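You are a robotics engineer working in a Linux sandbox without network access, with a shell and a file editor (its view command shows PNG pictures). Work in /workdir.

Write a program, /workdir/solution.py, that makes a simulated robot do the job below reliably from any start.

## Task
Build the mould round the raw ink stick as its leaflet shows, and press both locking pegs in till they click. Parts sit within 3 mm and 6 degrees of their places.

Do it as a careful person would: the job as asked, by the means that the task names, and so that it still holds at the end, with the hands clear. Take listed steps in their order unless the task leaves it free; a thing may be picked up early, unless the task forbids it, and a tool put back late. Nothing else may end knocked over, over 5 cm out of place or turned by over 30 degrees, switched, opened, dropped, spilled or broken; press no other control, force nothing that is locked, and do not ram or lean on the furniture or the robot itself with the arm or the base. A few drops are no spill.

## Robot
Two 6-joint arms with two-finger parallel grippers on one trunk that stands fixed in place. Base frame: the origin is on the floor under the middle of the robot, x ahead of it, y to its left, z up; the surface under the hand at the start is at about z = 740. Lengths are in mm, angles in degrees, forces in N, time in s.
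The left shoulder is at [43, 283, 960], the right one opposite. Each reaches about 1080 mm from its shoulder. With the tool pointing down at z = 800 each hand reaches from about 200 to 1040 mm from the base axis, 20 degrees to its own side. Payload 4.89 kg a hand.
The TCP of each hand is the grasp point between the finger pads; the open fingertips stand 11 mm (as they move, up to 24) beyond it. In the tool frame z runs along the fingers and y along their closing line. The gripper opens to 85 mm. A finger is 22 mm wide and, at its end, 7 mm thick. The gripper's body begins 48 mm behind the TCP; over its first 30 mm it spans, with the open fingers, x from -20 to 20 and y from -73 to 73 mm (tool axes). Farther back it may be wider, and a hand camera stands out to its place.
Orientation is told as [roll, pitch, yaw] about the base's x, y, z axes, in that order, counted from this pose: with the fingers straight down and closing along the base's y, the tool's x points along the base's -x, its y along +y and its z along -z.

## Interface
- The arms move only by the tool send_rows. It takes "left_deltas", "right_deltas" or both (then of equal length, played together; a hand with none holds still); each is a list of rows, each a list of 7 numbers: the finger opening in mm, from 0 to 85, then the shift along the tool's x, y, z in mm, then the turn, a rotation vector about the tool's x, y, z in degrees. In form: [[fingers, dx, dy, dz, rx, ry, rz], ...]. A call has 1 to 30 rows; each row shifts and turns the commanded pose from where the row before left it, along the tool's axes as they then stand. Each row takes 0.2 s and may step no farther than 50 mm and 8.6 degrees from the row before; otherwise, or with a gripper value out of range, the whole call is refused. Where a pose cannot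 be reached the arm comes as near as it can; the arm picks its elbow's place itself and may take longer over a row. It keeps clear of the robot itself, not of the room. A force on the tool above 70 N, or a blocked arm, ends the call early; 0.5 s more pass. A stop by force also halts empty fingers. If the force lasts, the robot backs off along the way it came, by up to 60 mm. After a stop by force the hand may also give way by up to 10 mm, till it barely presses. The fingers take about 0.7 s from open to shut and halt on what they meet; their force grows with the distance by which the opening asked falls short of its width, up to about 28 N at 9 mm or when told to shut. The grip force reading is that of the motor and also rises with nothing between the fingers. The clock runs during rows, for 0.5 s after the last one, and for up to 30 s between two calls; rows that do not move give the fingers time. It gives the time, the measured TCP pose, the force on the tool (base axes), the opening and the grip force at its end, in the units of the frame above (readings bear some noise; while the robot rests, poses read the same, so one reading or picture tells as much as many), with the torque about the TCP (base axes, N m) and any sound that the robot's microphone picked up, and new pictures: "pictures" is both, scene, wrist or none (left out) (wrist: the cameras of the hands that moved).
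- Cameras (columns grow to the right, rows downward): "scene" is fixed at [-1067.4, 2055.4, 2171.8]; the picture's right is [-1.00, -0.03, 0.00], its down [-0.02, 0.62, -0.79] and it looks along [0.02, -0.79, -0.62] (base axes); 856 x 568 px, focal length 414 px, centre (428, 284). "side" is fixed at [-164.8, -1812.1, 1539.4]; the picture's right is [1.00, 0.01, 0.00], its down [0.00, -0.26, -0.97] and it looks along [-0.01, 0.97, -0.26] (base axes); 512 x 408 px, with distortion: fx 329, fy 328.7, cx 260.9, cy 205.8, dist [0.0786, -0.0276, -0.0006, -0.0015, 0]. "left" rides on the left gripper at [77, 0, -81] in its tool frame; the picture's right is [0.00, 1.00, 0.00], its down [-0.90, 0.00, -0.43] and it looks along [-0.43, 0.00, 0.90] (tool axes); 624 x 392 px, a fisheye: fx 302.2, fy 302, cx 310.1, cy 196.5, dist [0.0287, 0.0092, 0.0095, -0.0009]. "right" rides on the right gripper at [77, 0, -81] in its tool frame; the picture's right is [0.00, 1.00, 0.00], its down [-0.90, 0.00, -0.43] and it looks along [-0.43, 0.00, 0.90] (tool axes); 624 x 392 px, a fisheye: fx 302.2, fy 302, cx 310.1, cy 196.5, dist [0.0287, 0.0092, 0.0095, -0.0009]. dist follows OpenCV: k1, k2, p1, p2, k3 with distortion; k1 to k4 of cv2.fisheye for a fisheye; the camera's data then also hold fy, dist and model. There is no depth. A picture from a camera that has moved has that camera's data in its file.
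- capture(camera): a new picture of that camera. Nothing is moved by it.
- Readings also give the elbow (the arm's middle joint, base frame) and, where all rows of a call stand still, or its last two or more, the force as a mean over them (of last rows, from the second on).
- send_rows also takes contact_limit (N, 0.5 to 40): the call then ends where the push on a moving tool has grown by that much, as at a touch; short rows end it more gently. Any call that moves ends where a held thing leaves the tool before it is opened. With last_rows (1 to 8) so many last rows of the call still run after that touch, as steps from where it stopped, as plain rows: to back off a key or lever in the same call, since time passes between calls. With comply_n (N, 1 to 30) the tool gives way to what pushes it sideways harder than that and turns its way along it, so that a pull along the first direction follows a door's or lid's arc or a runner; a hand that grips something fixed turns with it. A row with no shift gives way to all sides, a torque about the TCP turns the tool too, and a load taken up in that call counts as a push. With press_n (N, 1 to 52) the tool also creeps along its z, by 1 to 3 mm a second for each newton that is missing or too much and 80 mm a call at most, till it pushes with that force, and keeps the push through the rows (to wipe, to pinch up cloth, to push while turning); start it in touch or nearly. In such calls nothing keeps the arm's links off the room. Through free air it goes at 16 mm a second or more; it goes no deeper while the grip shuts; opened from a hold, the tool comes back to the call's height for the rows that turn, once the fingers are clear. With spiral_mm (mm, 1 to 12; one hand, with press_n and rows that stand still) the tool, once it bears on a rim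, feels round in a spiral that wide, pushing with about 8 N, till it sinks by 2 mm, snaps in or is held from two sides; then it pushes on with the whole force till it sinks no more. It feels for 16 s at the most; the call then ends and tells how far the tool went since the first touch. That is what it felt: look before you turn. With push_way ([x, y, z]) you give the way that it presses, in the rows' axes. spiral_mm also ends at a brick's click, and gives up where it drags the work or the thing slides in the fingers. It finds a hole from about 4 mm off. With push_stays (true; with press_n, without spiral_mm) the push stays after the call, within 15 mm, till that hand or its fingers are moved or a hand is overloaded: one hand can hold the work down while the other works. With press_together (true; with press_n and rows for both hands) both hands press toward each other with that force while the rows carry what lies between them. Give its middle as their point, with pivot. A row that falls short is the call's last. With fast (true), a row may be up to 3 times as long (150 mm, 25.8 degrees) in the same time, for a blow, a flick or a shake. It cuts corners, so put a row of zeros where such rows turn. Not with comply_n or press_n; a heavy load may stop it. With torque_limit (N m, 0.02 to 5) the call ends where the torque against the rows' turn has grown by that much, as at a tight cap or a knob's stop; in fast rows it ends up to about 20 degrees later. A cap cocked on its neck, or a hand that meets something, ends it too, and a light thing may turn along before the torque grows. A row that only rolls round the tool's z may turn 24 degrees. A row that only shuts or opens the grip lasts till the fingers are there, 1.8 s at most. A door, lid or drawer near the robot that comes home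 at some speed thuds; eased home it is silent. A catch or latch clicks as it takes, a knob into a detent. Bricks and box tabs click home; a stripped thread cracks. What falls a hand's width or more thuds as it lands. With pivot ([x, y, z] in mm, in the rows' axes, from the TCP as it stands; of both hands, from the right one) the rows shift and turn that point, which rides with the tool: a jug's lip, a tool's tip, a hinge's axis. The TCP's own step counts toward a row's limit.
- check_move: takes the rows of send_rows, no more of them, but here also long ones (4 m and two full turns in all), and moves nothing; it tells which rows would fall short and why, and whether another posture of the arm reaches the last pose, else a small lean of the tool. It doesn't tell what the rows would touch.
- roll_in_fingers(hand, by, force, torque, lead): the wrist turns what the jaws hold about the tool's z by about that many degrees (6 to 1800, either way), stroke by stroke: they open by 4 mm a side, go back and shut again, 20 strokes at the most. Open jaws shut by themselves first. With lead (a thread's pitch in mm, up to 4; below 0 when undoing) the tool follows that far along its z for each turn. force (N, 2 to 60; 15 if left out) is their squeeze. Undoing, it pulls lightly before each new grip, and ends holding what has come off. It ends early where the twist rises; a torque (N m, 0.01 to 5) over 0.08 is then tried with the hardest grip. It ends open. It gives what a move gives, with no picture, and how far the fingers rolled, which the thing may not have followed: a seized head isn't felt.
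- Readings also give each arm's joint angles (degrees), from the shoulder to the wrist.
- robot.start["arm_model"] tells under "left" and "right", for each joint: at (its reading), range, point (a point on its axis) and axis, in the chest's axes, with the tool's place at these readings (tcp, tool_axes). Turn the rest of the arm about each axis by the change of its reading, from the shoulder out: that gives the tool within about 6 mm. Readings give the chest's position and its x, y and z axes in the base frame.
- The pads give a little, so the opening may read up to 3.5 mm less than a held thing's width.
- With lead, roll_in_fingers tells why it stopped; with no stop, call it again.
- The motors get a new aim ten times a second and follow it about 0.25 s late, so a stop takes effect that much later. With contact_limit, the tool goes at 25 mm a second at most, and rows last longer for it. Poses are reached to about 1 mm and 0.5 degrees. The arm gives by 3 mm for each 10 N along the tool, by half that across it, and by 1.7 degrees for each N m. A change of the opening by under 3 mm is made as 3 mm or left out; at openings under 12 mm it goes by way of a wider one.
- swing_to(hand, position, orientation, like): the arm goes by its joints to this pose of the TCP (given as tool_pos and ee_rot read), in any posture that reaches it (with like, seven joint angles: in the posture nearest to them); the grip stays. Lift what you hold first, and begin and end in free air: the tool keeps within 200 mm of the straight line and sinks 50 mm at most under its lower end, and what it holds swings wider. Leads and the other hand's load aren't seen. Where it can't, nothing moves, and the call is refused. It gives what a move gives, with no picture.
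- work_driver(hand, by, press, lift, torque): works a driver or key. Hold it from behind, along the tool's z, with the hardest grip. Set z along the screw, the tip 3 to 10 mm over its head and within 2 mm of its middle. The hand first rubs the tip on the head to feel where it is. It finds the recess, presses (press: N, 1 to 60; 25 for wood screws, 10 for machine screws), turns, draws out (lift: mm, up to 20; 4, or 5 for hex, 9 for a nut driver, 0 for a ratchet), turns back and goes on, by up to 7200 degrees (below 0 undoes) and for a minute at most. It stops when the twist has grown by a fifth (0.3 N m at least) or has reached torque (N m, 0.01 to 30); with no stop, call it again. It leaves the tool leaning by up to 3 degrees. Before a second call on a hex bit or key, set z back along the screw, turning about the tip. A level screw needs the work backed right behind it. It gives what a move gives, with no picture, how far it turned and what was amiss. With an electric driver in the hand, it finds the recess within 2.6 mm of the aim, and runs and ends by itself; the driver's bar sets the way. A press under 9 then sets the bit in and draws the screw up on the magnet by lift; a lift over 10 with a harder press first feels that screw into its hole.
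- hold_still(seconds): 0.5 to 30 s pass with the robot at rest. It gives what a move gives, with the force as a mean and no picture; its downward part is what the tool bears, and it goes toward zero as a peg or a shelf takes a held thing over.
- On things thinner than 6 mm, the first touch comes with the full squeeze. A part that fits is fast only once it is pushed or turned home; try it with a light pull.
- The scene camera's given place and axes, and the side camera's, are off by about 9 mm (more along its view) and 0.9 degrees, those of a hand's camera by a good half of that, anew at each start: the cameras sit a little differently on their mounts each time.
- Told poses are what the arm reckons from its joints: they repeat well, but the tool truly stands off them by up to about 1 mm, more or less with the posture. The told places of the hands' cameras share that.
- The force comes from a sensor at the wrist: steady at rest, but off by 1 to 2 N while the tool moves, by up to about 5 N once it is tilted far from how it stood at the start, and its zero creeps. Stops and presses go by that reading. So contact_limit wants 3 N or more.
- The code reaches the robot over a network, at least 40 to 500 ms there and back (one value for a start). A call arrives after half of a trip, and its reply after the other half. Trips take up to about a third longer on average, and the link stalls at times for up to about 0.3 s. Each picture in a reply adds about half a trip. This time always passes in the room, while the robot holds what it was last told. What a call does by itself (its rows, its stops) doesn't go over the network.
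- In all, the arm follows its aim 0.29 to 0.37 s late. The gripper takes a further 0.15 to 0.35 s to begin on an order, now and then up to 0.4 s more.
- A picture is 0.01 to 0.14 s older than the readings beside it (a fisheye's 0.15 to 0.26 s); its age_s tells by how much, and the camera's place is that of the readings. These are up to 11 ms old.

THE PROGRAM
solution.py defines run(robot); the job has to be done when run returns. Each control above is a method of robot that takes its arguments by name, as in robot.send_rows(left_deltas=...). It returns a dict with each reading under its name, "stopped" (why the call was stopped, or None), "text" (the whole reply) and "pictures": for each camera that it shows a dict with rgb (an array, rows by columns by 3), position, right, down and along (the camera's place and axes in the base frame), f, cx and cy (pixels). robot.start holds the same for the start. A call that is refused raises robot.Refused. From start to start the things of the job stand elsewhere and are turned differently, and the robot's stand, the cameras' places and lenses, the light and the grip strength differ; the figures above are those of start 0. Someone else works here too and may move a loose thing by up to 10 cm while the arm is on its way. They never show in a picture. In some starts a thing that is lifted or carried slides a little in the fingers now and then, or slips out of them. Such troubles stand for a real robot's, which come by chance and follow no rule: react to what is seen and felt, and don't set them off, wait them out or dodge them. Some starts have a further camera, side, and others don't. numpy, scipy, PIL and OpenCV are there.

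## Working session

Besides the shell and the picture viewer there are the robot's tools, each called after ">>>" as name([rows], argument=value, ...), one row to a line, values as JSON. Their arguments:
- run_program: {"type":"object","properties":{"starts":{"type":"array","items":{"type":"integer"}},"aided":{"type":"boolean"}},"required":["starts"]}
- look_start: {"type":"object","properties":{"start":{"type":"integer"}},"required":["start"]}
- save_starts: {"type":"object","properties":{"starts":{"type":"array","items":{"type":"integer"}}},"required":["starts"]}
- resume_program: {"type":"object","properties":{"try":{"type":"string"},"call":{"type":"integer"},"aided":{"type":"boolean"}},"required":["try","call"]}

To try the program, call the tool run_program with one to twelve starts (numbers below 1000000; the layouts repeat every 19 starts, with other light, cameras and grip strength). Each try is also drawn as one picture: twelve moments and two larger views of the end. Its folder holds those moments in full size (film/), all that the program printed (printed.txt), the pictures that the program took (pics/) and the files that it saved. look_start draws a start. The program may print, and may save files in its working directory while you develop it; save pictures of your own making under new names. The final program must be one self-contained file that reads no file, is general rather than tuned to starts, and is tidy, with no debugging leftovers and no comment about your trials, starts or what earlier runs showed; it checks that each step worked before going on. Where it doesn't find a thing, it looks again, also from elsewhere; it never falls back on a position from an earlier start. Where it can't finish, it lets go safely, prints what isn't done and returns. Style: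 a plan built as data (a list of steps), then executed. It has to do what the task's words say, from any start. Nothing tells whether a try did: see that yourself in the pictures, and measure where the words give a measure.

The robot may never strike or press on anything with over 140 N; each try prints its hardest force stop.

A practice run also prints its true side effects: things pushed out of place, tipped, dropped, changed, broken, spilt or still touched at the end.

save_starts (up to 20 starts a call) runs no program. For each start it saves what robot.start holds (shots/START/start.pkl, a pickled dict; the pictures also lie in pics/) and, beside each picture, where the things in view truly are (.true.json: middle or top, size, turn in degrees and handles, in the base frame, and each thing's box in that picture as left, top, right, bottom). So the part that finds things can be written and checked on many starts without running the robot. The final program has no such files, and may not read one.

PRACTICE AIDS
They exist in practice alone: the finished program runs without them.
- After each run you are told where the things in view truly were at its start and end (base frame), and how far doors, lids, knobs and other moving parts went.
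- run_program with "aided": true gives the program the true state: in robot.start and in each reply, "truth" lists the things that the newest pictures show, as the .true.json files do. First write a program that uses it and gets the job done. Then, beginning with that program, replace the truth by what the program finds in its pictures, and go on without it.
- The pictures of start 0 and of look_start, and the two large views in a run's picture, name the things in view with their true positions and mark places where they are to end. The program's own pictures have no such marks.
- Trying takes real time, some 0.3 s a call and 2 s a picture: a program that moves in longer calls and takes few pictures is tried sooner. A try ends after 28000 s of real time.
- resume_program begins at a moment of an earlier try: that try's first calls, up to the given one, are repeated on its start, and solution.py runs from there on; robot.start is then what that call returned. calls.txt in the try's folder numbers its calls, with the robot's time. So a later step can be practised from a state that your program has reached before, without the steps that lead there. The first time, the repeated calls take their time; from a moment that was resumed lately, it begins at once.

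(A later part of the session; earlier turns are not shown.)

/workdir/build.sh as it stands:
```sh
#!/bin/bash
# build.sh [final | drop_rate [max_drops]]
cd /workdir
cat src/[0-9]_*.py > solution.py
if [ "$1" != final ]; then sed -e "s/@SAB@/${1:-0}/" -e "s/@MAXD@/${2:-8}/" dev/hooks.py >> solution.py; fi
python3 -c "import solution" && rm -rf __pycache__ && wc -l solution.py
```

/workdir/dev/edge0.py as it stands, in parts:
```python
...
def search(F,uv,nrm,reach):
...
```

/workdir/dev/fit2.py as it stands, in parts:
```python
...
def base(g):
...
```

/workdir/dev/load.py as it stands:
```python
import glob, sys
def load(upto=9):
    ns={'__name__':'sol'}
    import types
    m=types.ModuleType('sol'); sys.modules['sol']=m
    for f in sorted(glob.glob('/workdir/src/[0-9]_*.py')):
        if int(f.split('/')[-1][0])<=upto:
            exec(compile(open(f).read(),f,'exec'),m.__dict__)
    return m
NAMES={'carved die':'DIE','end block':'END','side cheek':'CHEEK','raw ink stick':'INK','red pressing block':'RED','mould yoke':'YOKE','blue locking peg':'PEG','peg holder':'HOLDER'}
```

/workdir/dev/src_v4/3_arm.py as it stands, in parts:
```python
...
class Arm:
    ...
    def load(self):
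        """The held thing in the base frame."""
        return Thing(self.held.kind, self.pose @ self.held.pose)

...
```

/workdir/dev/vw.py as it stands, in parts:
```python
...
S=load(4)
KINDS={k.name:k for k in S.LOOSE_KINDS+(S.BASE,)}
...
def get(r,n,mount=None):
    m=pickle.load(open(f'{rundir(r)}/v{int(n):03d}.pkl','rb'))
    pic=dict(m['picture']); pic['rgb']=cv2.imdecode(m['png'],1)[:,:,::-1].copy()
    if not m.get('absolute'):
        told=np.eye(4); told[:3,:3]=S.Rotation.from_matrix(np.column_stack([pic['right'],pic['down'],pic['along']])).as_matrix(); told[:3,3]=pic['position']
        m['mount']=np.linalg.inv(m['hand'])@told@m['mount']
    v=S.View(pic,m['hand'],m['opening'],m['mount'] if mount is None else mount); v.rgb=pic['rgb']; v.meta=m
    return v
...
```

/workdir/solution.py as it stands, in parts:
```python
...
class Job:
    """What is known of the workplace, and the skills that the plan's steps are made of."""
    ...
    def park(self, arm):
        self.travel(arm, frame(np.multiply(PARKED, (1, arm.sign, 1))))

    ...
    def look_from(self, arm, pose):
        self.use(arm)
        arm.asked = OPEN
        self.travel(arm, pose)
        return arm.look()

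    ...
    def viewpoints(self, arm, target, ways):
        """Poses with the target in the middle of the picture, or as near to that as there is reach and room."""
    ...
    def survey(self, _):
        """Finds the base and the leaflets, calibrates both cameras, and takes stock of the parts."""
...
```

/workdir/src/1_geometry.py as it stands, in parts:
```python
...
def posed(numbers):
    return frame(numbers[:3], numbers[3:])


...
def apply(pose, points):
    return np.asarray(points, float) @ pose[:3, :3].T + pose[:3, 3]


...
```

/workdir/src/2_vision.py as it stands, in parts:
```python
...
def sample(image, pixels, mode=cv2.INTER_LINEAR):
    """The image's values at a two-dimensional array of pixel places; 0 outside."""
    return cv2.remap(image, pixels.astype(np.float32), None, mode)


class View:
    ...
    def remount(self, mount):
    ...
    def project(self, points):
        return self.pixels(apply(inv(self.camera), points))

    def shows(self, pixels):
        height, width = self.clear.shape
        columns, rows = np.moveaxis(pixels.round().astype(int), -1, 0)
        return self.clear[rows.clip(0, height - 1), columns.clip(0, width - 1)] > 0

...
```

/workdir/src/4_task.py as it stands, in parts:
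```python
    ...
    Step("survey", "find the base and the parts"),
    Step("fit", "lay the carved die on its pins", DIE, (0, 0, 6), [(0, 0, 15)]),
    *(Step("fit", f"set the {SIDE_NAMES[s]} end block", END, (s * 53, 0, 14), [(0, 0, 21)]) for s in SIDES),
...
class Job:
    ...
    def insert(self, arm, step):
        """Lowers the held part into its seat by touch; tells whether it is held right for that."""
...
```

>>> run_program(starts=[210,211,212,213,214,215,216,217,218])

```text
start 210: the program ran to its end; ended at 806 s after 292 calls; force stops 0; side effects: none; picture: runs/020_start210/film.png
truly, at the start (base frame, mm): carved die middle [616.0, 249.0, 746.0], turned -67.0 degrees; end block middle [601.0, 29.0, 754.0], turned -156.0 degrees; side cheek middle [550.0, -144.0, 754.0], turned 175.0 degrees; end block middle [506.0, 218.0, 754.0], turned -63.0 degrees; side cheek middle [717.0, -295.0, 754.0], turned 2.0 degrees; raw ink stick middle [764.0, -11.0, 746.0], turned 104.0 degrees; red pressing block middle [545.0, -33.0, 749.0], turned 15.0 degrees; mould yoke middle [492.0, -276.0, 746.0], turned 85.0 degrees; blue locking peg middle [519.0, 130.0, 749.0], turned 139.0 degrees; blue locking peg middle [615.0, -362.0, 749.0], turned 82.0 degrees; brass brush cap middle [620.0, 385.0, 761.0], turned -90.0 degrees; cork stopper middle [697.0, 387.0, 751.0], turned -90.0 degrees; teal water pot middle [697.0, 465.0, 761.0], turned -90.0 degrees; white mixing dish middle [620.0, 462.0, 749.0], turned -90.0 degrees; pocket brush middle [539.0, 435.0, 752.0], turned 0.0 degrees; peg holder middle [567.0, -298.0, 756.0], turned -90.0 degrees
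truly, at the end (base frame, mm): carved die middle [697.0, -100.0, 766.0], turned 90.0 degrees; end block middle [697.0, -153.0, 774.0], turned 0.0 degrees; side cheek middle [718.0, -100.0, 774.0], turned 90.0 degrees; end block middle [697.0, -47.0, 774.0], turned 0.0 degrees; side cheek middle [676.0, -100.0, 774.0], turned 90.0 degrees; raw ink stick middle [697.0, -99.0, 778.0], turned 90.0 degrees; red pressing block middle [698.0, -99.0, 793.0], turned -90.0 degrees; mould yoke middle [697.0, -99.0, 809.0], turned 90.0 degrees; blue locking peg middle [697.0, -183.0, 811.0], turned 168.0 degrees; blue locking peg middle [697.0, -17.0, 811.0], turned 168.0 degrees; brush rest middle [540.0, 450.0, 746.0], turned -90.0 degrees; white mixing dish middle [620.0, 462.0, 749.0], turned -90.0 degrees; brass brush cap middle [620.0, 385.0, 761.0], turned -90.0 degrees; peg holder middle [567.0, -298.0, 756.0], turned -90.0 degrees; paint block middle [662.0, 630.0, 753.0], turned -90.0 degrees; blue-bound cane middle [525.0, -805.0, 755.0], turned -179.0 degrees
set the first end block: the end block slipped from the fingers
set the second end block: the end block does not lie as it did

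start 211: the program ran to its end; ended at 791 s after 275 calls; force stops 0; side effects: none; picture: runs/020_start211/film.png
truly, at the start (base frame, mm): carved die middle [597.0, 198.0, 746.0], turned -158.0 degrees; end block middle [716.0, 195.0, 754.0], turned -169.0 degrees; side cheek middle [749.0, -159.0, 754.0], turned 93.0 degrees; end block middle [644.0, 349.0, 754.0], turned 43.0 degrees; side cheek middle [657.0, -256.0, 754.0], turned 49.0 degrees; raw ink stick middle [516.0, 287.0, 746.0], turned 48.0 degrees; red pressing block middle [784.0, 370.0, 749.0], turned 12.0 degrees; mould yoke middle [554.0, 70.0, 746.0], turned -157.0 degrees; blue locking peg middle [638.0, 290.0, 749.0], turned -173.0 degrees; blue locking peg middle [678.0, -117.0, 749.0], turned -63.0 degrees; peg holder middle [567.0, -148.0, 756.0], turned -90.0 degrees; brass brush cap middle [620.0, 535.0, 761.0], turned -90.0 degrees; cork stopper middle [697.0, 537.0, 751.0], turned -90.0 degrees; pocket brush middle [539.0, 585.0, 752.0], turned 0.0 degrees; teal water pot middle [697.0, 615.0, 761.0], turned -90.0 degrees; white mixing dish middle [620.0, 612.0, 749.0], turned -90.0 degrees
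truly, at the end (base frame, mm): carved die middle [697.0, 50.0, 766.0], turned -90.0 degrees; end block middle [697.0, -2.0, 774.0], turned 0.0 degrees; side cheek middle [676.0, 50.0, 774.0], turned 90.0 degrees; end block middle [697.0, 103.0, 774.0], turned -180.0 degrees; side cheek middle [718.0, 50.0, 774.0], turned 90.0 degrees; raw ink stick middle [697.0, 50.0, 778.0], turned -90.0 degrees; red pressing block middle [698.0, 50.0, 793.0], turned -90.0 degrees; mould yoke middle [697.0, 50.0, 809.0], turned -90.0 degrees; blue locking peg middle [697.0, -33.0, 811.0], turned -173.0 degrees; blue locking peg middle [697.0, 133.0, 811.0], turned 179.0 degrees; pocket brush middle [539.0, 585.0, 752.0], turned 0.0 degrees; brush rest middle [540.0, 600.0, 746.0], turned -90.0 degrees; blue-bound cane middle [525.0, -655.0, 755.0], turned -179.0 degrees; white-bound cane middle [571.0, -655.0, 755.0], turned -179.0 degrees; cane rest middle [592.0, -655.0, 746.0], turned -90.0 degrees; white mixing dish middle [620.0, 612.0, 749.0], turned -90.0 degrees
put in the pressing block: the pressing block does not lie as it did

start 212: the program ran to its end; ended at 718 s after 260 calls; force stops 0; side effects: none; picture: runs/020_start212/film.png
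truly, at the start (base frame, mm): carved die middle [679.0, 339.0, 746.0], turned 40.0 degrees; end block middle [530.0, 227.0, 754.0], turned 111.0 degrees; side cheek middle [740.0, -293.0, 754.0], turned -49.0 degrees; end block middle [476.0, 5.0, 754.0], turned -178.0 degrees; side cheek middle [725.0, -179.0, 754.0], turned -29.0 degrees; raw ink stick middle [529.0, 165.0, 746.0], turned 13.0 degrees; red pressing block middle [734.0, 187.0, 749.0], turned -89.0 degrees; mould yoke middle [600.0, 121.0, 746.0], turned 89.0 degrees; blue locking peg middle [542.0, -57.0, 749.0], turned 179.0 degrees; blue locking peg middle [510.0, -298.0, 749.0], turned -163.0 degrees; peg holder middle [567.0, -198.0, 756.0], turned -90.0 degrees; brass brush cap middle [620.0, 485.0, 761.0], turned -90.0 degrees
truly, at the end (base frame, mm): end block middle [697.0, 53.0, 774.0], turned -89.0 degrees; side cheek middle [676.0, 1.0, 774.0], turned -90.0 degrees; end block middle [697.0, -53.0, 774.0], turned -179.0 degrees; side cheek middle [718.0, 1.0, 774.0], turned -90.0 degrees; raw ink stick middle [698.0, 0.0, 778.0], turned -90.0 degrees; red pressing block middle [697.0, 0.0, 793.0], turned -90.0 degrees; mould yoke middle [697.0, 0.0, 809.0], turned 90.0 degrees; blue locking peg middle [697.0, 83.0, 811.0], turned -168.0 degrees; blue locking peg middle [697.0, -83.0, 811.0], turned -166.0 degrees; pocket brush middle [539.0, 535.0, 752.0], turned 0.0 degrees; brush rest middle [540.0, 550.0, 746.0], turned -90.0 degrees; blue-bound cane middle [525.0, -705.0, 755.0], turned -179.0 degrees; brass brush cap middle [620.0, 485.0, 761.0], turned -90.0 degrees; white mixing dish middle [620.0, 562.0, 749.0], turned -90.0 degrees; white-bound cane middle [571.0, -705.0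, 755.0], turned -179.0 degrees; cane rest middle [592.0, -705.0, 746.0], turned -90.0 degrees

start 213: the program ran to its end; ended at 747 s after 267 calls; force stops 0; side effects: none; picture: runs/020_start213/film.png
truly, at the start (base frame, mm): carved die middle [799.0, 251.0, 746.0], turned 121.0 degrees; end block middle [719.0, 329.0, 754.0], turned -174.0 degrees; side cheek middle [791.0, -134.0, 754.0], turned 110.0 degrees; end block middle [647.0, 263.0, 754.0], turned -117.0 degrees; side cheek middle [772.0, -235.0, 754.0], turned -177.0 degrees; raw ink stick middle [676.0, 399.0, 746.0], turned 122.0 degrees; red pressing block middle [724.0, 226.0, 749.0], turned -65.0 degrees; mould yoke middle [587.0, 129.0, 746.0], turned 44.0 degrees; blue locking peg middle [561.0, -6.0, 749.0], turned -139.0 degrees; blue locking peg middle [827.0, 41.0, 749.0], turned -169.0 degrees; peg holder middle [617.0, -148.0, 756.0], turned -90.0 degrees
truly, at the end (base frame, mm): end block middle [747.0, -3.0, 774.0], turned 180.0 degrees; side cheek middle [726.0, 50.0, 774.0], turned 90.0 degrees; end block middle [747.0, 103.0, 774.0], turned 0.0 degrees; side cheek middle [768.0, 50.0, 774.0], turned -90.0 degrees; raw ink stick middle [747.0, 51.0, 778.0], turned 91.0 degrees; red pressing block middle [748.0, 50.0, 793.0], turned 90.0 degrees; mould yoke middle [747.0, 50.0, 809.0], turned -90.0 degrees; blue locking peg middle [747.0, -33.0, 811.0], turned -169.0 degrees; blue locking peg middle [747.0, 133.0, 811.0], turned -163.0 degrees; pocket brush middle [589.0, 585.0, 752.0], turned 0.0 degrees; blue-bound cane middle [575.0, -655.0, 755.0], turned -179.0 degrees; brush rest middle [590.0, 600.0, 746.0], turned -90.0 degrees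; white-bound cane middle [621.0, -655.0, 755.0], turned -179.0 degrees; cane rest middle [642.0, -655.0, 746.0], turned -90.0 degrees; white mixing dish middle [670.0, 612.0, 749.0], turned -90.0 degrees; red-bound cane middle [667.0, -655.0, 755.0], turned -179.0 degrees

start 214: the program ran to its end; ended at 793 s after 258 calls; force stops 0; side effects: none; picture: runs/020_start214/film.png
truly, at the start (base frame, mm): carved die middle [571.0, 216.0, 746.0], turned 38.0 degrees; end block middle [818.0, -34.0, 754.0], turned -35.0 degrees; side cheek middle [740.0, -147.0, 754.0], turned 2.0 degrees; end block middle [545.0, 80.0, 754.0], turned -139.0 degrees; side cheek middle [814.0, -262.0, 754.0], turned 174.0 degrees; raw ink stick middle [733.0, 292.0, 746.0], turned -67.0 degrees; red pressing block middle [799.0, 237.0, 749.0], turned -89.0 degrees; mould yoke middle [624.0, -2.0, 746.0], turned -99.0 degrees; blue locking peg middle [662.0, 210.0, 749.0], turned 97.0 degrees; blue locking peg middle [712.0, -260.0, 749.0], turned -56.0 degrees; peg holder middle [617.0, -198.0, 756.0], turned -90.0 degrees; brass brush cap middle [670.0, 485.0, 761.0], turned -90.0 degrees; cork stopper middle [747.0, 487.0, 751.0], turned -90.0 degrees; pocket brush middle [589.0, 535.0, 752.0], turned 0.0 degrees; white mixing dish middle [670.0, 562.0, 749.0], turned -90.0 degrees; teal water pot middle [747.0, 565.0, 761.0], turned -90.0 degrees
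truly, at the end (base frame, mm): carved die middle [747.0, 0.0, 766.0], turned 90.0 degrees; end block middle [747.0, 53.0, 774.0], turned 90.0 degrees; side cheek middle [726.0, 0.0, 774.0], turned 90.0 degrees; end block middle [747.0, -53.0, 774.0], turned -180.0 degrees; side cheek middle [768.0, 0.0, 774.0], turned 90.0 degrees; red pressing block middle [748.0, 0.0, 793.0], turned -90.0 degrees; mould yoke middle [747.0, 0.0, 809.0], turned -90.0 degrees; blue locking peg middle [747.0, -83.0, 811.0], turned 168.0 degrees; blue locking peg middle [747.0, 83.0, 811.0], turned -145.0 degrees; pocket brush middle [589.0, 535.0, 752.0], turned 0.0 degrees; brush rest middle [590.0, 550.0, 746.0], turned -90.0 degrees; blue-bound cane middle [575.0, -705.0, 755.0], turned -179.0 degrees; brass brush cap middle [670.0, 485.0, 761.0], turned -90.0 degrees; white-bound cane middle [621.0, -705.0, 755.0], turned -179.0 degrees; white mixing dish middle [670.0, 562.0, 749.0], turned -90.0 degrees; cane rest middle [642.0, -705.0, 746.0], turned -90.0 degrees

start 215: the program ran to its end; ended at 752 s after 264 calls; force stops 0; side effects: none; picture: runs/020_start215/film.png
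truly, at the start (base frame, mm): carved die middle [665.0, 303.0, 746.0], turned 136.0 degrees; end block middle [769.0, 338.0, 754.0], turned 35.0 degrees; side cheek middle [725.0, -139.0, 754.0], turned -91.0 degrees; end block middle [853.0, 312.0, 754.0], turned -55.0 degrees; side cheek middle [722.0, 9.0, 754.0], turned -85.0 degrees; raw ink stick middle [737.0, 235.0, 746.0], turned 7.0 degrees; red pressing block middle [844.0, 226.0, 749.0], turned 131.0 degrees; mould yoke middle [647.0, 31.0, 746.0], turned -97.0 degrees; blue locking peg middle [782.0, -159.0, 749.0], turned -94.0 degrees; blue locking peg middle [804.0, -222.0, 749.0], turned 89.0 degrees; peg holder middle [667.0, -148.0, 756.0], turned -90.0 degrees; brass brush cap middle [720.0, 535.0, 761.0], turned -90.0 degrees; pocket brush middle [639.0, 585.0, 752.0], turned 0.0 degrees; brush rest middle [640.0, 600.0, 746.0], turned -90.0 degrees; cork stopper middle [797.0, 537.0, 751.0], turned -90.0 degrees; white mixing dish middle [720.0, 612.0, 749.0], turned -90.0 degrees
truly, at the end (base frame, mm): end block middle [797.0, -3.0, 774.0], turned 0.0 degrees; side cheek middle [818.0, 50.0, 774.0], turned -90.0 degrees; end block middle [797.0, 103.0, 774.0], turned -90.0 degrees; side cheek middle [776.0, 50.0, 774.0], turned -90.0 degrees; red pressing block middle [798.0, 50.0, 793.0], turned -90.0 degrees; mould yoke middle [797.0, 50.0, 809.0], turned -90.0 degrees; blue locking peg middle [797.0, 133.0, 811.0], turned -168.0 degrees; blue locking peg middle [797.0, -33.0, 811.0], turned 179.0 degrees; pocket brush middle [639.0, 585.0, 752.0], turned 0.0 degrees; blue-bound cane middle [625.0, -655.0, 755.0], turned -179.0 degrees; brush rest middle [640.0, 600.0, 746.0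], turned -90.0 degrees; white-bound cane middle [671.0, -655.0, 755.0], turned -179.0 degrees; cane rest middle [692.0, -655.0, 746.0], turned -90.0 degrees; white mixing dish middle [720.0, 612.0, 749.0], turned -90.0 degrees; red-bound cane middle [717.0, -655.0, 755.0], turned -179.0 degrees

start 216: the program ran to its end; ended at 687 s after 262 calls; force stops 0; side effects: none; picture: runs/020_start216/film.png
truly, at the start (base frame, mm): carved die middle [579.0, 207.0, 746.0], turned -81.0 degrees; end block middle [534.0, 28.0, 754.0], turned -113.0 degrees; side cheek middle [672.0, -254.0, 754.0], turned -31.0 degrees; end block middle [480.0, 59.0, 754.0], turned -108.0 degrees; side cheek middle [511.0, -240.0, 754.0], turned 91.0 degrees; raw ink stick middle [663.0, 176.0, 746.0], turned 71.0 degrees; red pressing block middle [774.0, 208.0, 749.0], turned -75.0 degrees; mould yoke middle [599.0, -101.0, 746.0], turned -102.0 degrees; blue locking peg middle [724.0, 64.0, 749.0], turned 61.0 degrees; blue locking peg middle [512.0, -350.0, 749.0], turned 121.0 degrees; peg holder middle [567.0, -298.0, 756.0], turned -90.0 degrees; mould leaflet middle [873.0, -115.0, 873.0], turned -90.0 degrees; brass brush cap middle [620.0, 385.0, 761.0], turned -90.0 degrees; cork stopper middle [697.0, 387.0, 751.0], turned -90.0 degrees; teal water pot middle [697.0, 465.0, 761.0], turned -90.0 degrees; pocket brush middle [539.0, 435.0, 752.0], turned 0.0 degrees
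truly, at the end (base frame, mm): carved die middle [697.0, -100.0, 766.0], turned -90.0 degrees; end block middle [697.0, -47.0, 774.0], turned 0.0 degrees; side cheek middle [676.0, -100.0, 774.0], turned 90.0 degrees; end block middle [697.0, -153.0, 774.0], turned 0.0 degrees; side cheek middle [718.0, -100.0, 774.0], turned 90.0 degrees; red pressing block middle [697.0, -100.0, 793.0], turned -90.0 degrees; mould yoke middle [697.0, -100.0, 809.0], turned 90.0 degrees; blue locking peg middle [697.0, -17.0, 811.0], turned -177.0 degrees; blue locking peg middle [697.0, -183.0, 811.0], turned -178.0 degrees; pocket brush middle [539.0, 435.0, 752.0], turned 0.0 degrees; brush rest middle [540.0, 450.0, 746.0], turned -90.0 degrees; white mixing dish middle [620.0, 462.0, 749.0], turned -90.0 degrees; brass brush cap middle [620.0, 385.0, 761.0], turned -90.0 degrees; peg holder middle [567.0, -298.0, 756.0], turned -90.0 degrees; paint block middle [662.0, 630.0, 753.0], turned -90.0 degrees; blue-bound cane middle [525.0, -805.0, 755.0], turned -179.0 degrees

start 217: the program ran to its end; ended at 857 s after 301 calls; force stops 0; side effects: none; picture: runs/020_start217/film.png
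truly, at the start (base frame, mm): carved die middle [591.0, 134.0, 746.0], turned 0.0 degrees; end block middle [491.0, 121.0, 754.0], turned -171.0 degrees; side cheek middle [738.0, -225.0, 754.0], turned -114.0 degrees; end block middle [604.0, -131.0, 754.0], turned 9.0 degrees; side cheek middle [668.0, -349.0, 754.0], turned 14.0 degrees; raw ink stick middle [699.0, 269.0, 746.0], turned 144.0 degrees; red pressing block middle [709.0, 149.0, 749.0], turned -113.0 degrees; mould yoke middle [544.0, -2.0, 746.0], turned 35.0 degrees; blue locking peg middle [501.0, -139.0, 749.0], turned -115.0 degrees; blue locking peg middle [661.0, -173.0, 749.0], turned 162.0 degrees; peg holder middle [567.0, -248.0, 756.0], turned -90.0 degrees
truly, at the end (base frame, mm): carved die middle [697.0, -50.0, 766.0], turned 90.0 degrees; end block middle [697.0, -103.0, 774.0], turned 180.0 degrees; side cheek middle [718.0, -50.0, 774.0], turned 90.0 degrees; end block middle [697.0, 3.0, 774.0], turned 0.0 degrees; side cheek middle [676.0, -50.0, 774.0], turned -90.0 degrees; raw ink stick middle [698.0, -50.0, 778.0], turned -90.0 degrees; red pressing block middle [697.0, -50.0, 793.0], turned 90.0 degrees; mould yoke middle [697.0, -51.0, 809.0], turned -90.0 degrees; blue locking peg middle [697.0, 33.0, 811.0], turned -80.0 degrees; blue locking peg middle [697.0, -133.0, 811.0], turned 146.0 degrees; pocket brush middle [539.0, 485.0, 752.0], turned 0.0 degrees; brush rest middle [540.0, 500.0, 746.0], turned -90.0 degrees; brass brush cap middle [620.0, 435.0, 761.0], turned -90.0 degrees; white mixing dish middle [620.0, 512.0, 749.0], turned -90.0 degrees; blue-bound cane middle [525.0, -755.0, 755.0], turned -179.0 degrees; white-bound cane middle [571.0,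 -755.0, 755.0], turned -179.0 degrees
stick the first peg in: the locking peg does not lie as it did

start 218: the program ran to its end; ended at 704 s after 266 calls; force stops 0; side effects: none; picture: runs/020_start218/film.png
truly, at the start (base frame, mm): carved die middle [570.0, 300.0, 746.0], turned 9.0 degrees; end block middle [690.0, 408.0, 754.0], turned -44.0 degrees; side cheek middle [676.0, -68.0, 754.0], turned -29.0 degrees; end block middle [602.0, 53.0, 754.0], turned -67.0 degrees; side cheek middle [552.0, -213.0, 754.0], turned 35.0 degrees; raw ink stick middle [555.0, 391.0, 746.0], turned 108.0 degrees; red pressing block middle [721.0, 302.0, 749.0], turned -144.0 degrees; mould yoke middle [537.0, 134.0, 746.0], turned -101.0 degrees; blue locking peg middle [856.0, -156.0, 750.0], turned -174.0 degrees; blue locking peg middle [784.0, -150.0, 749.0], turned -143.0 degrees; peg holder middle [567.0, -98.0, 756.0], turned -90.0 degrees; mould leaflet middle [893.0, 117.0, 873.0], turned -88.0 degrees; brass brush cap middle [620.0, 585.0, 761.0], turned -90.0 degrees; cork stopper middle [697.0, 587.0, 751.0], turned -90.0 degrees
truly, at the end (base frame, mm): carved die middle [697.0, 100.0, 766.0], turned 90.0 degrees; end block middle [697.0, 153.0, 774.0], turned -90.0 degrees; side cheek middle [676.0, 100.0, 774.0], turned 90.0 degrees; end block middle [697.0, 47.0, 774.0], turned 90.0 degrees; side cheek middle [718.0, 100.0, 774.0], turned -90.0 degrees; raw ink stick middle [696.0, 100.0, 778.0], turned -90.0 degrees; red pressing block middle [697.0, 100.0, 793.0], turned -90.0 degrees; mould yoke middle [697.0, 100.0, 809.0], turned 90.0 degrees; blue locking peg middle [697.0, 183.0, 811.0], turned -172.0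 degrees; blue locking peg middle [697.0, 17.0, 811.0], turned 147.0 degrees; blue-bound cane middle [525.0, -605.0, 755.0], turned -179.0 degrees; white-bound cane middle [571.0, -605.0, 755.0], turned -179.0 degrees; pocket brush middle [539.0, 635.0, 752.0], turned 0.0 degrees; brush rest middle [540.0, 650.0, 746.0], turned -90.0 degrees; cane rest middle [592.0, -605.0, 746.0], turned -90.0 degrees; brass brush cap middle [620.0, 585.0, 761.0], turned -90.0 degrees
```

```bash
cd /workdir && cat > dev/leafs.py <<'EOF'
import sys; sys.path.insert(0,'/workdir/dev')
from vw import *
ims=[]
for run in sys.argv[1:]:
    fs=sorted(glob.glob(f'/workdir/runs/{run}/v*.pkl'))
    last=pickle.load(open(fs[-1],'rb'))
    leaf=min(last['leaflets'],key=lambda p:abs(p[1,3]-last['base'][1,3]))
    # leaflet plane: x along, up the slope
    u,w=np.meshgrid(np.linspace(225,-225,640),np.linspace(335,-5,470))
    pts=S.apply(leaf,np.dstack([u,-w*193/328,w*265/328]))
    bestv=None
    acc=np.zeros(u.shape+(3,)); wt=np.zeros(u.shape)
    for n in range(4,20):
        v=get(run,n,mount=None)
        if v.meta['side']!=last['side']: continue
        v.remount(last['mount'])
        px=v.project(pts); ok=v.shows(px)
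        d=np.linalg.norm(pts-v.eye,axis=2); nrm=leaf[:3,:3]@np.array([0,265,193])/328
        q=ok*np.abs((v.eye-pts)@nrm)/d**3
        sel=q>wt; acc[sel]=S.sample(v.rgb,px,cv2.INTER_CUBIC)[sel]; wt[sel]=q[sel]
    ims.append(acc[:,:,::-1].astype(np.uint8))
cv2.imwrite('/workdir/view/v.png',np.vstack([np.hstack(ims[i:i+2]) for i in range(0,len(ims),2)]))
EOF
python3 dev/leafs.py 020_start210 020_start212 020_start215 019_start205; ls view
```

```text
a.png
b.png
det_0_left.png
det_0_right.png
det_1_left.png
det_1_right.png
v.png
v1.png
```

View /workdir/view/v.png

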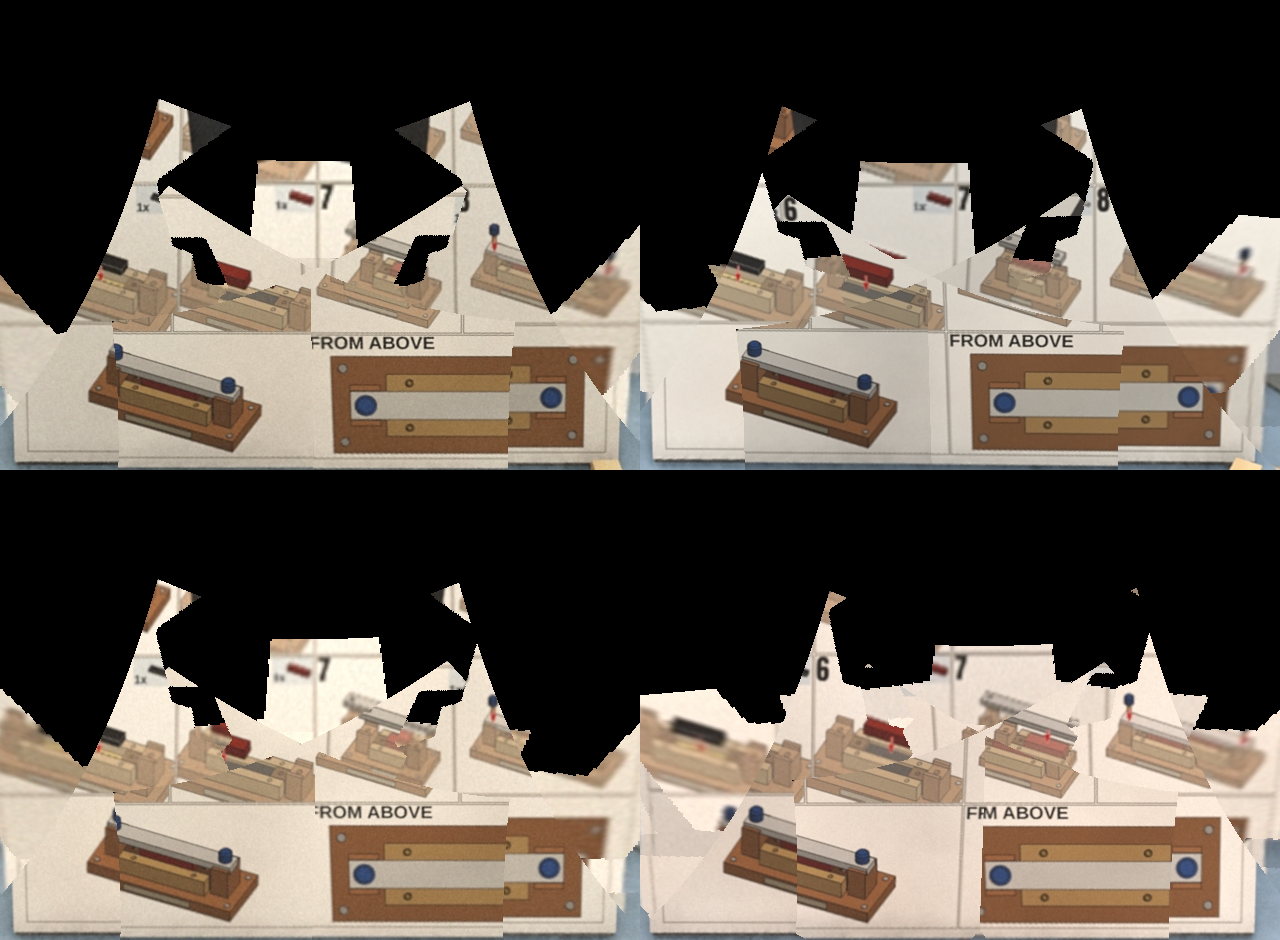

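```bash
cd /workdir && ls runs/002_start3/pics runs/003_start0/pics | head -60; ls dev
```

```text
runs/002_start3/pics:
000_left.json
000_left.png
000_right.json
000_right.png
000_scene.json
000_scene.png
000_side.json
000_side.png

runs/003_start0/pics:
000_left.json
000_left.png
000_right.json
000_right.png
000_scene.json
000_scene.png
000_side.json
000_side.png
003_left.json
003_left.png
006_left.json
006_left.png
008_left.json
008_left.png
010_left.json
010_left.png
013_left.json
013_left.png
015_left.json
015_left.png
017_left.json
017_left.png
020_left.json
020_left.png
022_left.json
022_left.png
024_left.json
024_left.png
028_left.json
028_left.png
030_left.json
030_left.png
032_left.json
032_left.png
035_left.json
035_left.png
036_left.json
036_left.png
ba0.py
cam0.py
cols.pkl
colstat.py
ed.py
edge0.py
ends.py
exp_drag.py
exp_drag2.py
exp_drop.py
explore_old.py
fit2.py
fitbase.npy
fitbase.py
hooks.py
layouts.pkl
leafs.py
lg.sh
lib0.py
lib1.py
load.py
mkjob.py
patch.py
src_v1
src_v2
src_v3
src_v4
t_aim.py
t_chain.py
t_detect.py
t_held.py
t_layout.py
t_layouts.py
t_leaf.py
t_loc.py
t_review.py
t_review2.py
t_sight.py
t_size.py
vw.py
```

```bash
cd /workdir && cat > dev/exp_leaf.py <<'EOF'

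def run(robot):
    job = Job(robot); job.survey(None)
    arm = job.arm
    leaf = min(job.leaflets, key=lambda t: abs(t.pose[1, 3] - arm.base[1, 3]))
    target = apply(leaf.pose, (0, -150, 215))
    for pose in job.viewpoints(arm, target, [((0, -55, 0), 260)]):
        job.look_from(arm, pose)
    job.park(arm)
EOF
./build.sh 0 && cat dev/exp_leaf.py >> solution.py
```

```text
1782 solution.py
```

>>> run_program(starts=[1,5,13,16])

```text
start 1: the program ran to its end; ended at 136 s after 44 calls; force stops 0; side effects: none; picture: runs/021_start1/film.png
truly, at the start (base frame, mm): carved die middle [617.0, 249.0, 746.0], turned -67.0 degrees; end block middle [601.0, 29.0, 754.0], turned -156.0 degrees; side cheek middle [550.0, -144.0, 754.0], turned 175.0 degrees; end block middle [506.0, 217.0, 754.0], turned -63.0 degrees; side cheek middle [717.0, -295.0, 754.0], turned 2.0 degrees; raw ink stick middle [764.0, -11.0, 746.0], turned 104.0 degrees; red pressing block middle [545.0, -33.0, 749.0], turned 15.0 degrees; mould yoke middle [492.0, -276.0, 746.0], turned 85.0 degrees; blue locking peg middle [519.0, 130.0, 749.0], turned 139.0 degrees; blue locking peg middle [615.0, -362.0, 749.0], turned 82.0 degrees; brass brush cap middle [620.0, 385.0, 761.0], turned -90.0 degrees; peg holder middle [567.0, -298.0, 756.0], turned -90.0 degrees; cork stopper middle [697.0, 387.0, 751.0], turned -90.0 degrees; pocket brush middle [539.0, 435.0, 752.0], turned 0.0 degrees; white mixing dish middle [620.0, 462.0, 749.0], turned -90.0 degrees; teal water pot middle [697.0, 465.0, 761.0], turned -90.0 degrees
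truly, at the end (base frame, mm): carved die middle [617.0, 249.0, 746.0], turned -67.0 degrees; end block middle [601.0, 29.0, 754.0], turned -156.0 degrees; side cheek middle [550.0, -144.0, 754.0], turned 175.0 degrees; end block middle [506.0, 217.0, 754.0], turned -63.0 degrees; side cheek middle [717.0, -295.0, 754.0], turned 2.0 degrees; raw ink stick middle [764.0, -11.0, 746.0], turned 104.0 degrees; red pressing block middle [545.0, -33.0, 749.0], turned 15.0 degrees; mould yoke middle [492.0, -276.0, 746.0], turned 85.0 degrees; blue locking peg middle [519.0, 130.0, 749.0], turned 139.0 degrees; blue locking peg middle [615.0, -362.0, 749.0], turned 82.0 degrees; pocket brush middle [539.0, 435.0, 752.0], turned 0.0 degrees; brush rest middle [540.0, 450.0, 746.0], turned -90.0 degrees; white mixing dish middle [620.0, 462.0, 749.0], turned -90.0 degrees; brass brush cap middle [620.0, 385.0, 761.0], turned -90.0 degrees; peg holder middle [567.0, -298.0, 756.0], turned -90.0 degrees; paint block middle [662.0, 630.0, 753.0], turned -90.0 degrees

start 5: the program ran to its end; ended at 142 s after 44 calls; force stops 0; side effects: none; picture: runs/021_start5/film.png
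truly, at the start (base frame, mm): carved die middle [571.0, 216.0, 746.0], turned 38.0 degrees; end block middle [818.0, -34.0, 754.0], turned -35.0 degrees; side cheek middle [740.0, -147.0, 754.0], turned 2.0 degrees; end block middle [545.0, 80.0, 754.0], turned -139.0 degrees; side cheek middle [814.0, -262.0, 754.0], turned 174.0 degrees; raw ink stick middle [733.0, 292.0, 746.0], turned -67.0 degrees; red pressing block middle [799.0, 237.0, 749.0], turned -89.0 degrees; mould yoke middle [624.0, -2.0, 746.0], turned -99.0 degrees; blue locking peg middle [662.0, 210.0, 749.0], turned 97.0 degrees; blue locking peg middle [712.0, -260.0, 749.0], turned -56.0 degrees; peg holder middle [617.0, -198.0, 756.0], turned -90.0 degrees; brass brush cap middle [670.0, 485.0, 761.0], turned -90.0 degrees; cork stopper middle [747.0, 487.0, 751.0], turned -90.0 degrees; pocket brush middle [589.0, 535.0, 752.0], turned 0.0 degrees; white mixing dish middle [670.0, 562.0, 749.0], turned -90.0 degrees; teal water pot middle [747.0, 565.0, 761.0], turned -90.0 degrees
truly, at the end (base frame, mm): carved die middle [571.0, 216.0, 746.0], turned 38.0 degrees; end block middle [818.0, -34.0, 754.0], turned -35.0 degrees; side cheek middle [740.0, -147.0, 754.0], turned 2.0 degrees; end block middle [545.0, 80.0, 754.0], turned -139.0 degrees; side cheek middle [814.0, -262.0, 754.0], turned 174.0 degrees; raw ink stick middle [733.0, 292.0, 746.0], turned -67.0 degrees; red pressing block middle [799.0, 237.0, 749.0], turned -89.0 degrees; mould yoke middle [624.0, -2.0, 746.0], turned -99.0 degrees; blue locking peg middle [662.0, 210.0, 749.0], turned 97.0 degrees; blue locking peg middle [712.0, -260.0, 749.0], turned -56.0 degrees; pocket brush middle [589.0, 535.0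, 752.0], turned 0.0 degrees; brush rest middle [590.0, 550.0, 746.0], turned -90.0 degrees; blue-bound cane middle [575.0, -705.0, 755.0], turned -179.0 degrees; brass brush cap middle [670.0, 485.0, 761.0], turned -90.0 degrees; white mixing dish middle [670.0, 562.0, 749.0], turned -90.0 degrees; white-bound cane middle [621.0, -705.0, 755.0], turned -179.0 degrees

start 13: the program ran to its end; ended at 142 s after 44 calls; force stops 0; side effects: none; picture: runs/021_start13/film.png
truly, at the start (base frame, mm): carved die middle [579.0, 384.0, 746.0], turned -30.0 degrees; end block middle [506.0, 110.0, 754.0], turned 165.0 degrees; side cheek middle [590.0, 76.0, 754.0], turned -105.0 degrees; end block middle [824.0, 373.0, 754.0], turned -62.0 degrees; side cheek middle [793.0, -193.0, 754.0], turned -168.0 degrees; raw ink stick middle [767.0, 236.0, 746.0], turned -109.0 degrees; red pressing block middle [499.0, 54.0, 749.0], turned -8.0 degrees; mould yoke middle [621.0, 241.0, 746.0], turned -3.0 degrees; blue locking peg middle [588.0, 186.0, 750.0], turned 155.0 degrees; blue locking peg middle [494.0, -39.0, 749.0], turned 89.0 degrees; peg holder middle [567.0, -148.0, 756.0], turned -90.0 degrees; brass brush cap middle [620.0, 535.0, 761.0], turned -90.0 degrees
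truly, at the end (base frame, mm): carved die middle [579.0, 384.0, 746.0], turned -30.0 degrees; end block middle [506.0, 110.0, 754.0], turned 165.0 degrees; side cheek middle [590.0, 76.0, 754.0], turned -105.0 degrees; end block middle [824.0, 373.0, 754.0], turned -62.0 degrees; side cheek middle [793.0, -193.0, 754.0], turned -168.0 degrees; raw ink stick middle [767.0, 236.0, 746.0], turned -109.0 degrees; red pressing block middle [499.0, 54.0, 749.0], turned -8.0 degrees; mould yoke middle [621.0, 241.0, 746.0], turned -3.0 degrees; blue locking peg middle [588.0, 186.0, 750.0], turned 155.0 degrees; blue locking peg middle [494.0, -39.0, 749.0], turned 89.0 degrees; blue-bound cane middle [525.0, -655.0, 755.0], turned -179.0 degrees; white-bound cane middle [571.0, -655.0, 755.0], turned -179.0 degrees; cane rest middle [592.0, -655.0, 746.0], turned -90.0 degrees; white mixing dish middle [620.0, 612.0, 749.0], turned -90.0 degrees; red-bound cane middle [617.0, -655.0, 755.0], turned -179.0 degrees; black-bound cane middle [663.0, -655.0, 755.0], turned -179.0 degrees

start 16: the program ran to its end; ended at 142 s after 44 calls; force stops 0; side effects: none; picture: runs/021_start16/film.png
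truly, at the start (base frame, mm): carved die middle [541.0, 204.0, 746.0], turned 120.0 degrees; end block middle [773.0, -150.0, 754.0], turned 24.0 degrees; side cheek middle [691.0, -267.0, 754.0], turned -174.0 degrees; end block middle [496.0, 112.0, 754.0], turned -171.0 degrees; side cheek middle [665.0, -386.0, 754.0], turned 31.0 degrees; raw ink stick middle [504.0, -180.0, 746.0], turned 111.0 degrees; red pressing block middle [729.0, 136.0, 749.0], turned -113.0 degrees; mould yoke middle [602.0, -86.0, 746.0], turned 70.0 degrees; blue locking peg middle [493.0, -32.0, 749.0], turned -169.0 degrees; blue locking peg middle [480.0, -321.0, 749.0], turned -123.0 degrees; peg holder middle [567.0, -298.0, 756.0], turned -90.0 degrees; brass brush cap middle [620.0, 385.0, 761.0], turned -90.0 degrees; cork stopper middle [697.0, 387.0, 751.0], turned -90.0 degrees; pocket brush middle [539.0, 435.0, 752.0], turned 0.0 degrees; teal water pot middle [697.0, 465.0, 761.0], turned -90.0 degrees; white mixing dish middle [620.0, 462.0, 749.0], turned -90.0 degrees
truly, at the end (base frame, mm): carved die middle [541.0, 204.0, 746.0], turned 120.0 degrees; end block middle [773.0, -150.0, 754.0], turned 24.0 degrees; side cheek middle [691.0, -267.0, 754.0], turned -174.0 degrees; end block middle [496.0, 112.0, 754.0], turned -171.0 degrees; side cheek middle [665.0, -386.0, 754.0], turned 31.0 degrees; raw ink stick middle [504.0, -180.0, 746.0], turned 111.0 degrees; red pressing block middle [729.0, 136.0, 749.0], turned -113.0 degrees; mould yoke middle [602.0, -86.0, 746.0], turned 70.0 degrees; blue locking peg middle [493.0, -32.0, 749.0], turned -169.0 degrees; blue locking peg middle [480.0, -321.0, 749.0], turned -123.0 degrees; pocket brush middle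 [539.0, 435.0, 752.0], turned 0.0 degrees; brush rest middle [540.0, 450.0, 746.0], turned -90.0 degrees; white mixing dish middle [620.0, 462.0, 749.0], turned -90.0 degrees; brass brush cap middle [620.0, 385.0, 761.0], turned -90.0 degrees; peg holder middle [567.0, -298.0, 756.0], turned -90.0 degrees; paint block middle [662.0, 630.0, 753.0], turned -90.0 degrees
```

```bash
cd /workdir && ./build.sh 0 && python3 - <<'EOF'
import glob,pickle,cv2,numpy as np
ims=[]
for r in sorted(glob.glob('runs/021_*')):
    m=pickle.load(open(sorted(glob.glob(r+'/v*.pkl'))[-1],'rb'))
    ims.append(cv2.imdecode(m['png'],1)[::-1,::-1])
cv2.imwrite('view/v.png',np.vstack([np.hstack(ims[:2]),np.hstack(ims[2:])]))
EOF
```

```text
1782 solution.py
```

View /workdir/view/v.png

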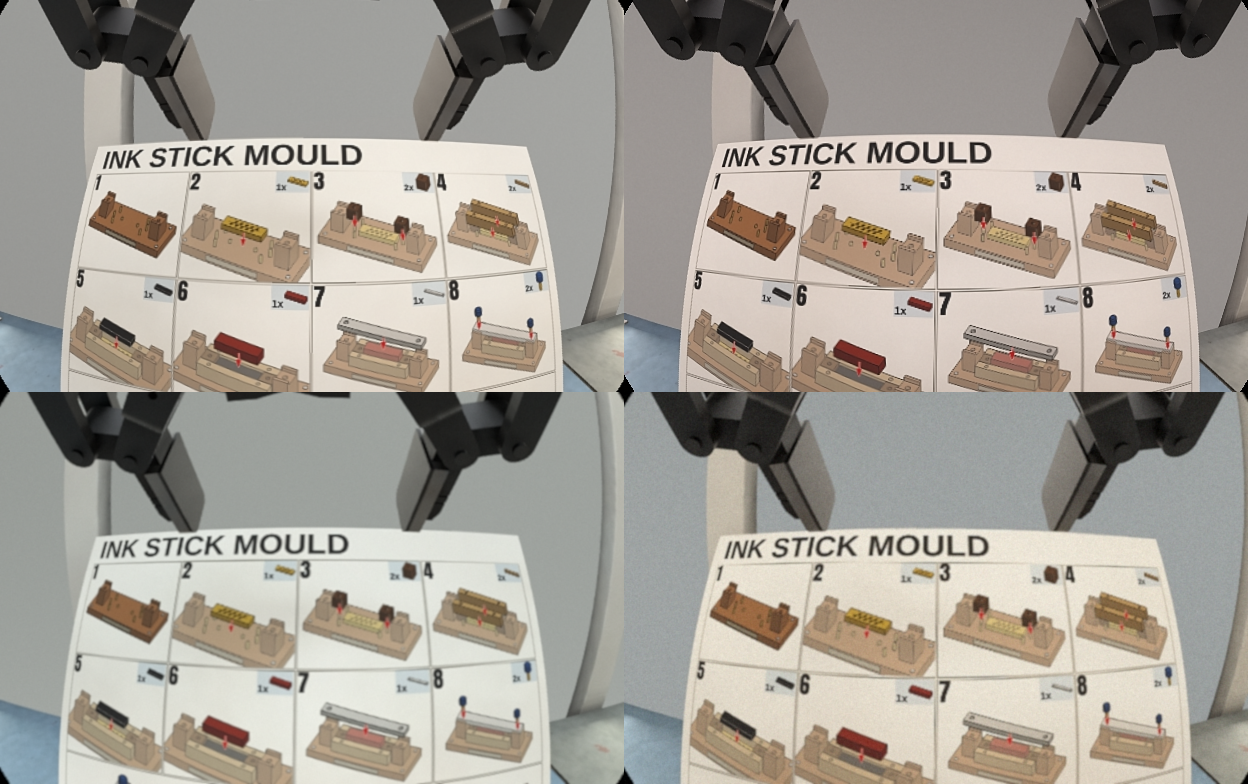

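```bash
cd /workdir && cat > dev/faces.py <<'EOF'
import sys,re; sys.path.insert(0,'/workdir/dev')
from vw import *
rows=[]
for run in sys.argv[2:]:
    log=open(f'/workdir/runs/{run}/log.txt').read()
    row=[]
    for name in sys.argv[1].split(','):
        m=re.search(r'view(\d+) t=[^\n]*\n  measure take '+name+r':[\d.]+@(\[[^\]]*\])',log)
        v=get(run,m.group(1)); pose=S.posed(np.array(eval(m.group(2)))); k=KINDS[name]
        u,w=np.meshgrid(np.linspace(-45,45,420),np.linspace(17,-17,160))
        row.append(S.sample(v.rgb,v.project(S.apply(pose,np.dstack([u,w,np.full(u.shape,k.size[2]/2)]))),cv2.INTER_CUBIC)[:,:,::-1])
    rows.append(np.hstack(row))
cv2.imwrite('/workdir/view/v.png',(255*(np.vstack(rows)/255.)**0.7).astype(np.uint8))
EOF
python3 dev/faces.py "carved die,ink stick,pressing block" 020_start210 020_start212 020_start215 019_start205 020_start218
```

```text
(no output)
```

View /workdir/view/v.png

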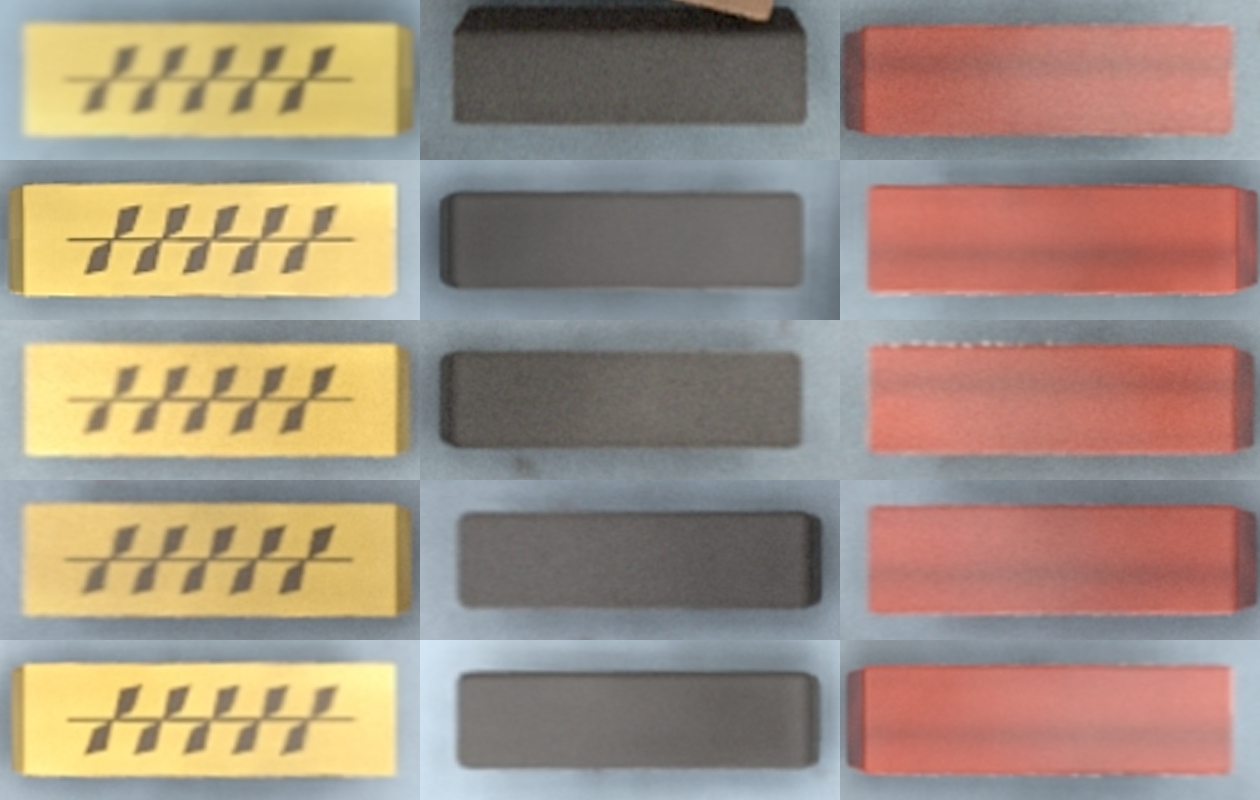

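```bash
cd /workdir && sed -i 's/lay the carved die on its pins/lay the carved die between the pins/' src/4_task.py && ./build.sh 0.2 6
```

```text
1782 solution.py
```

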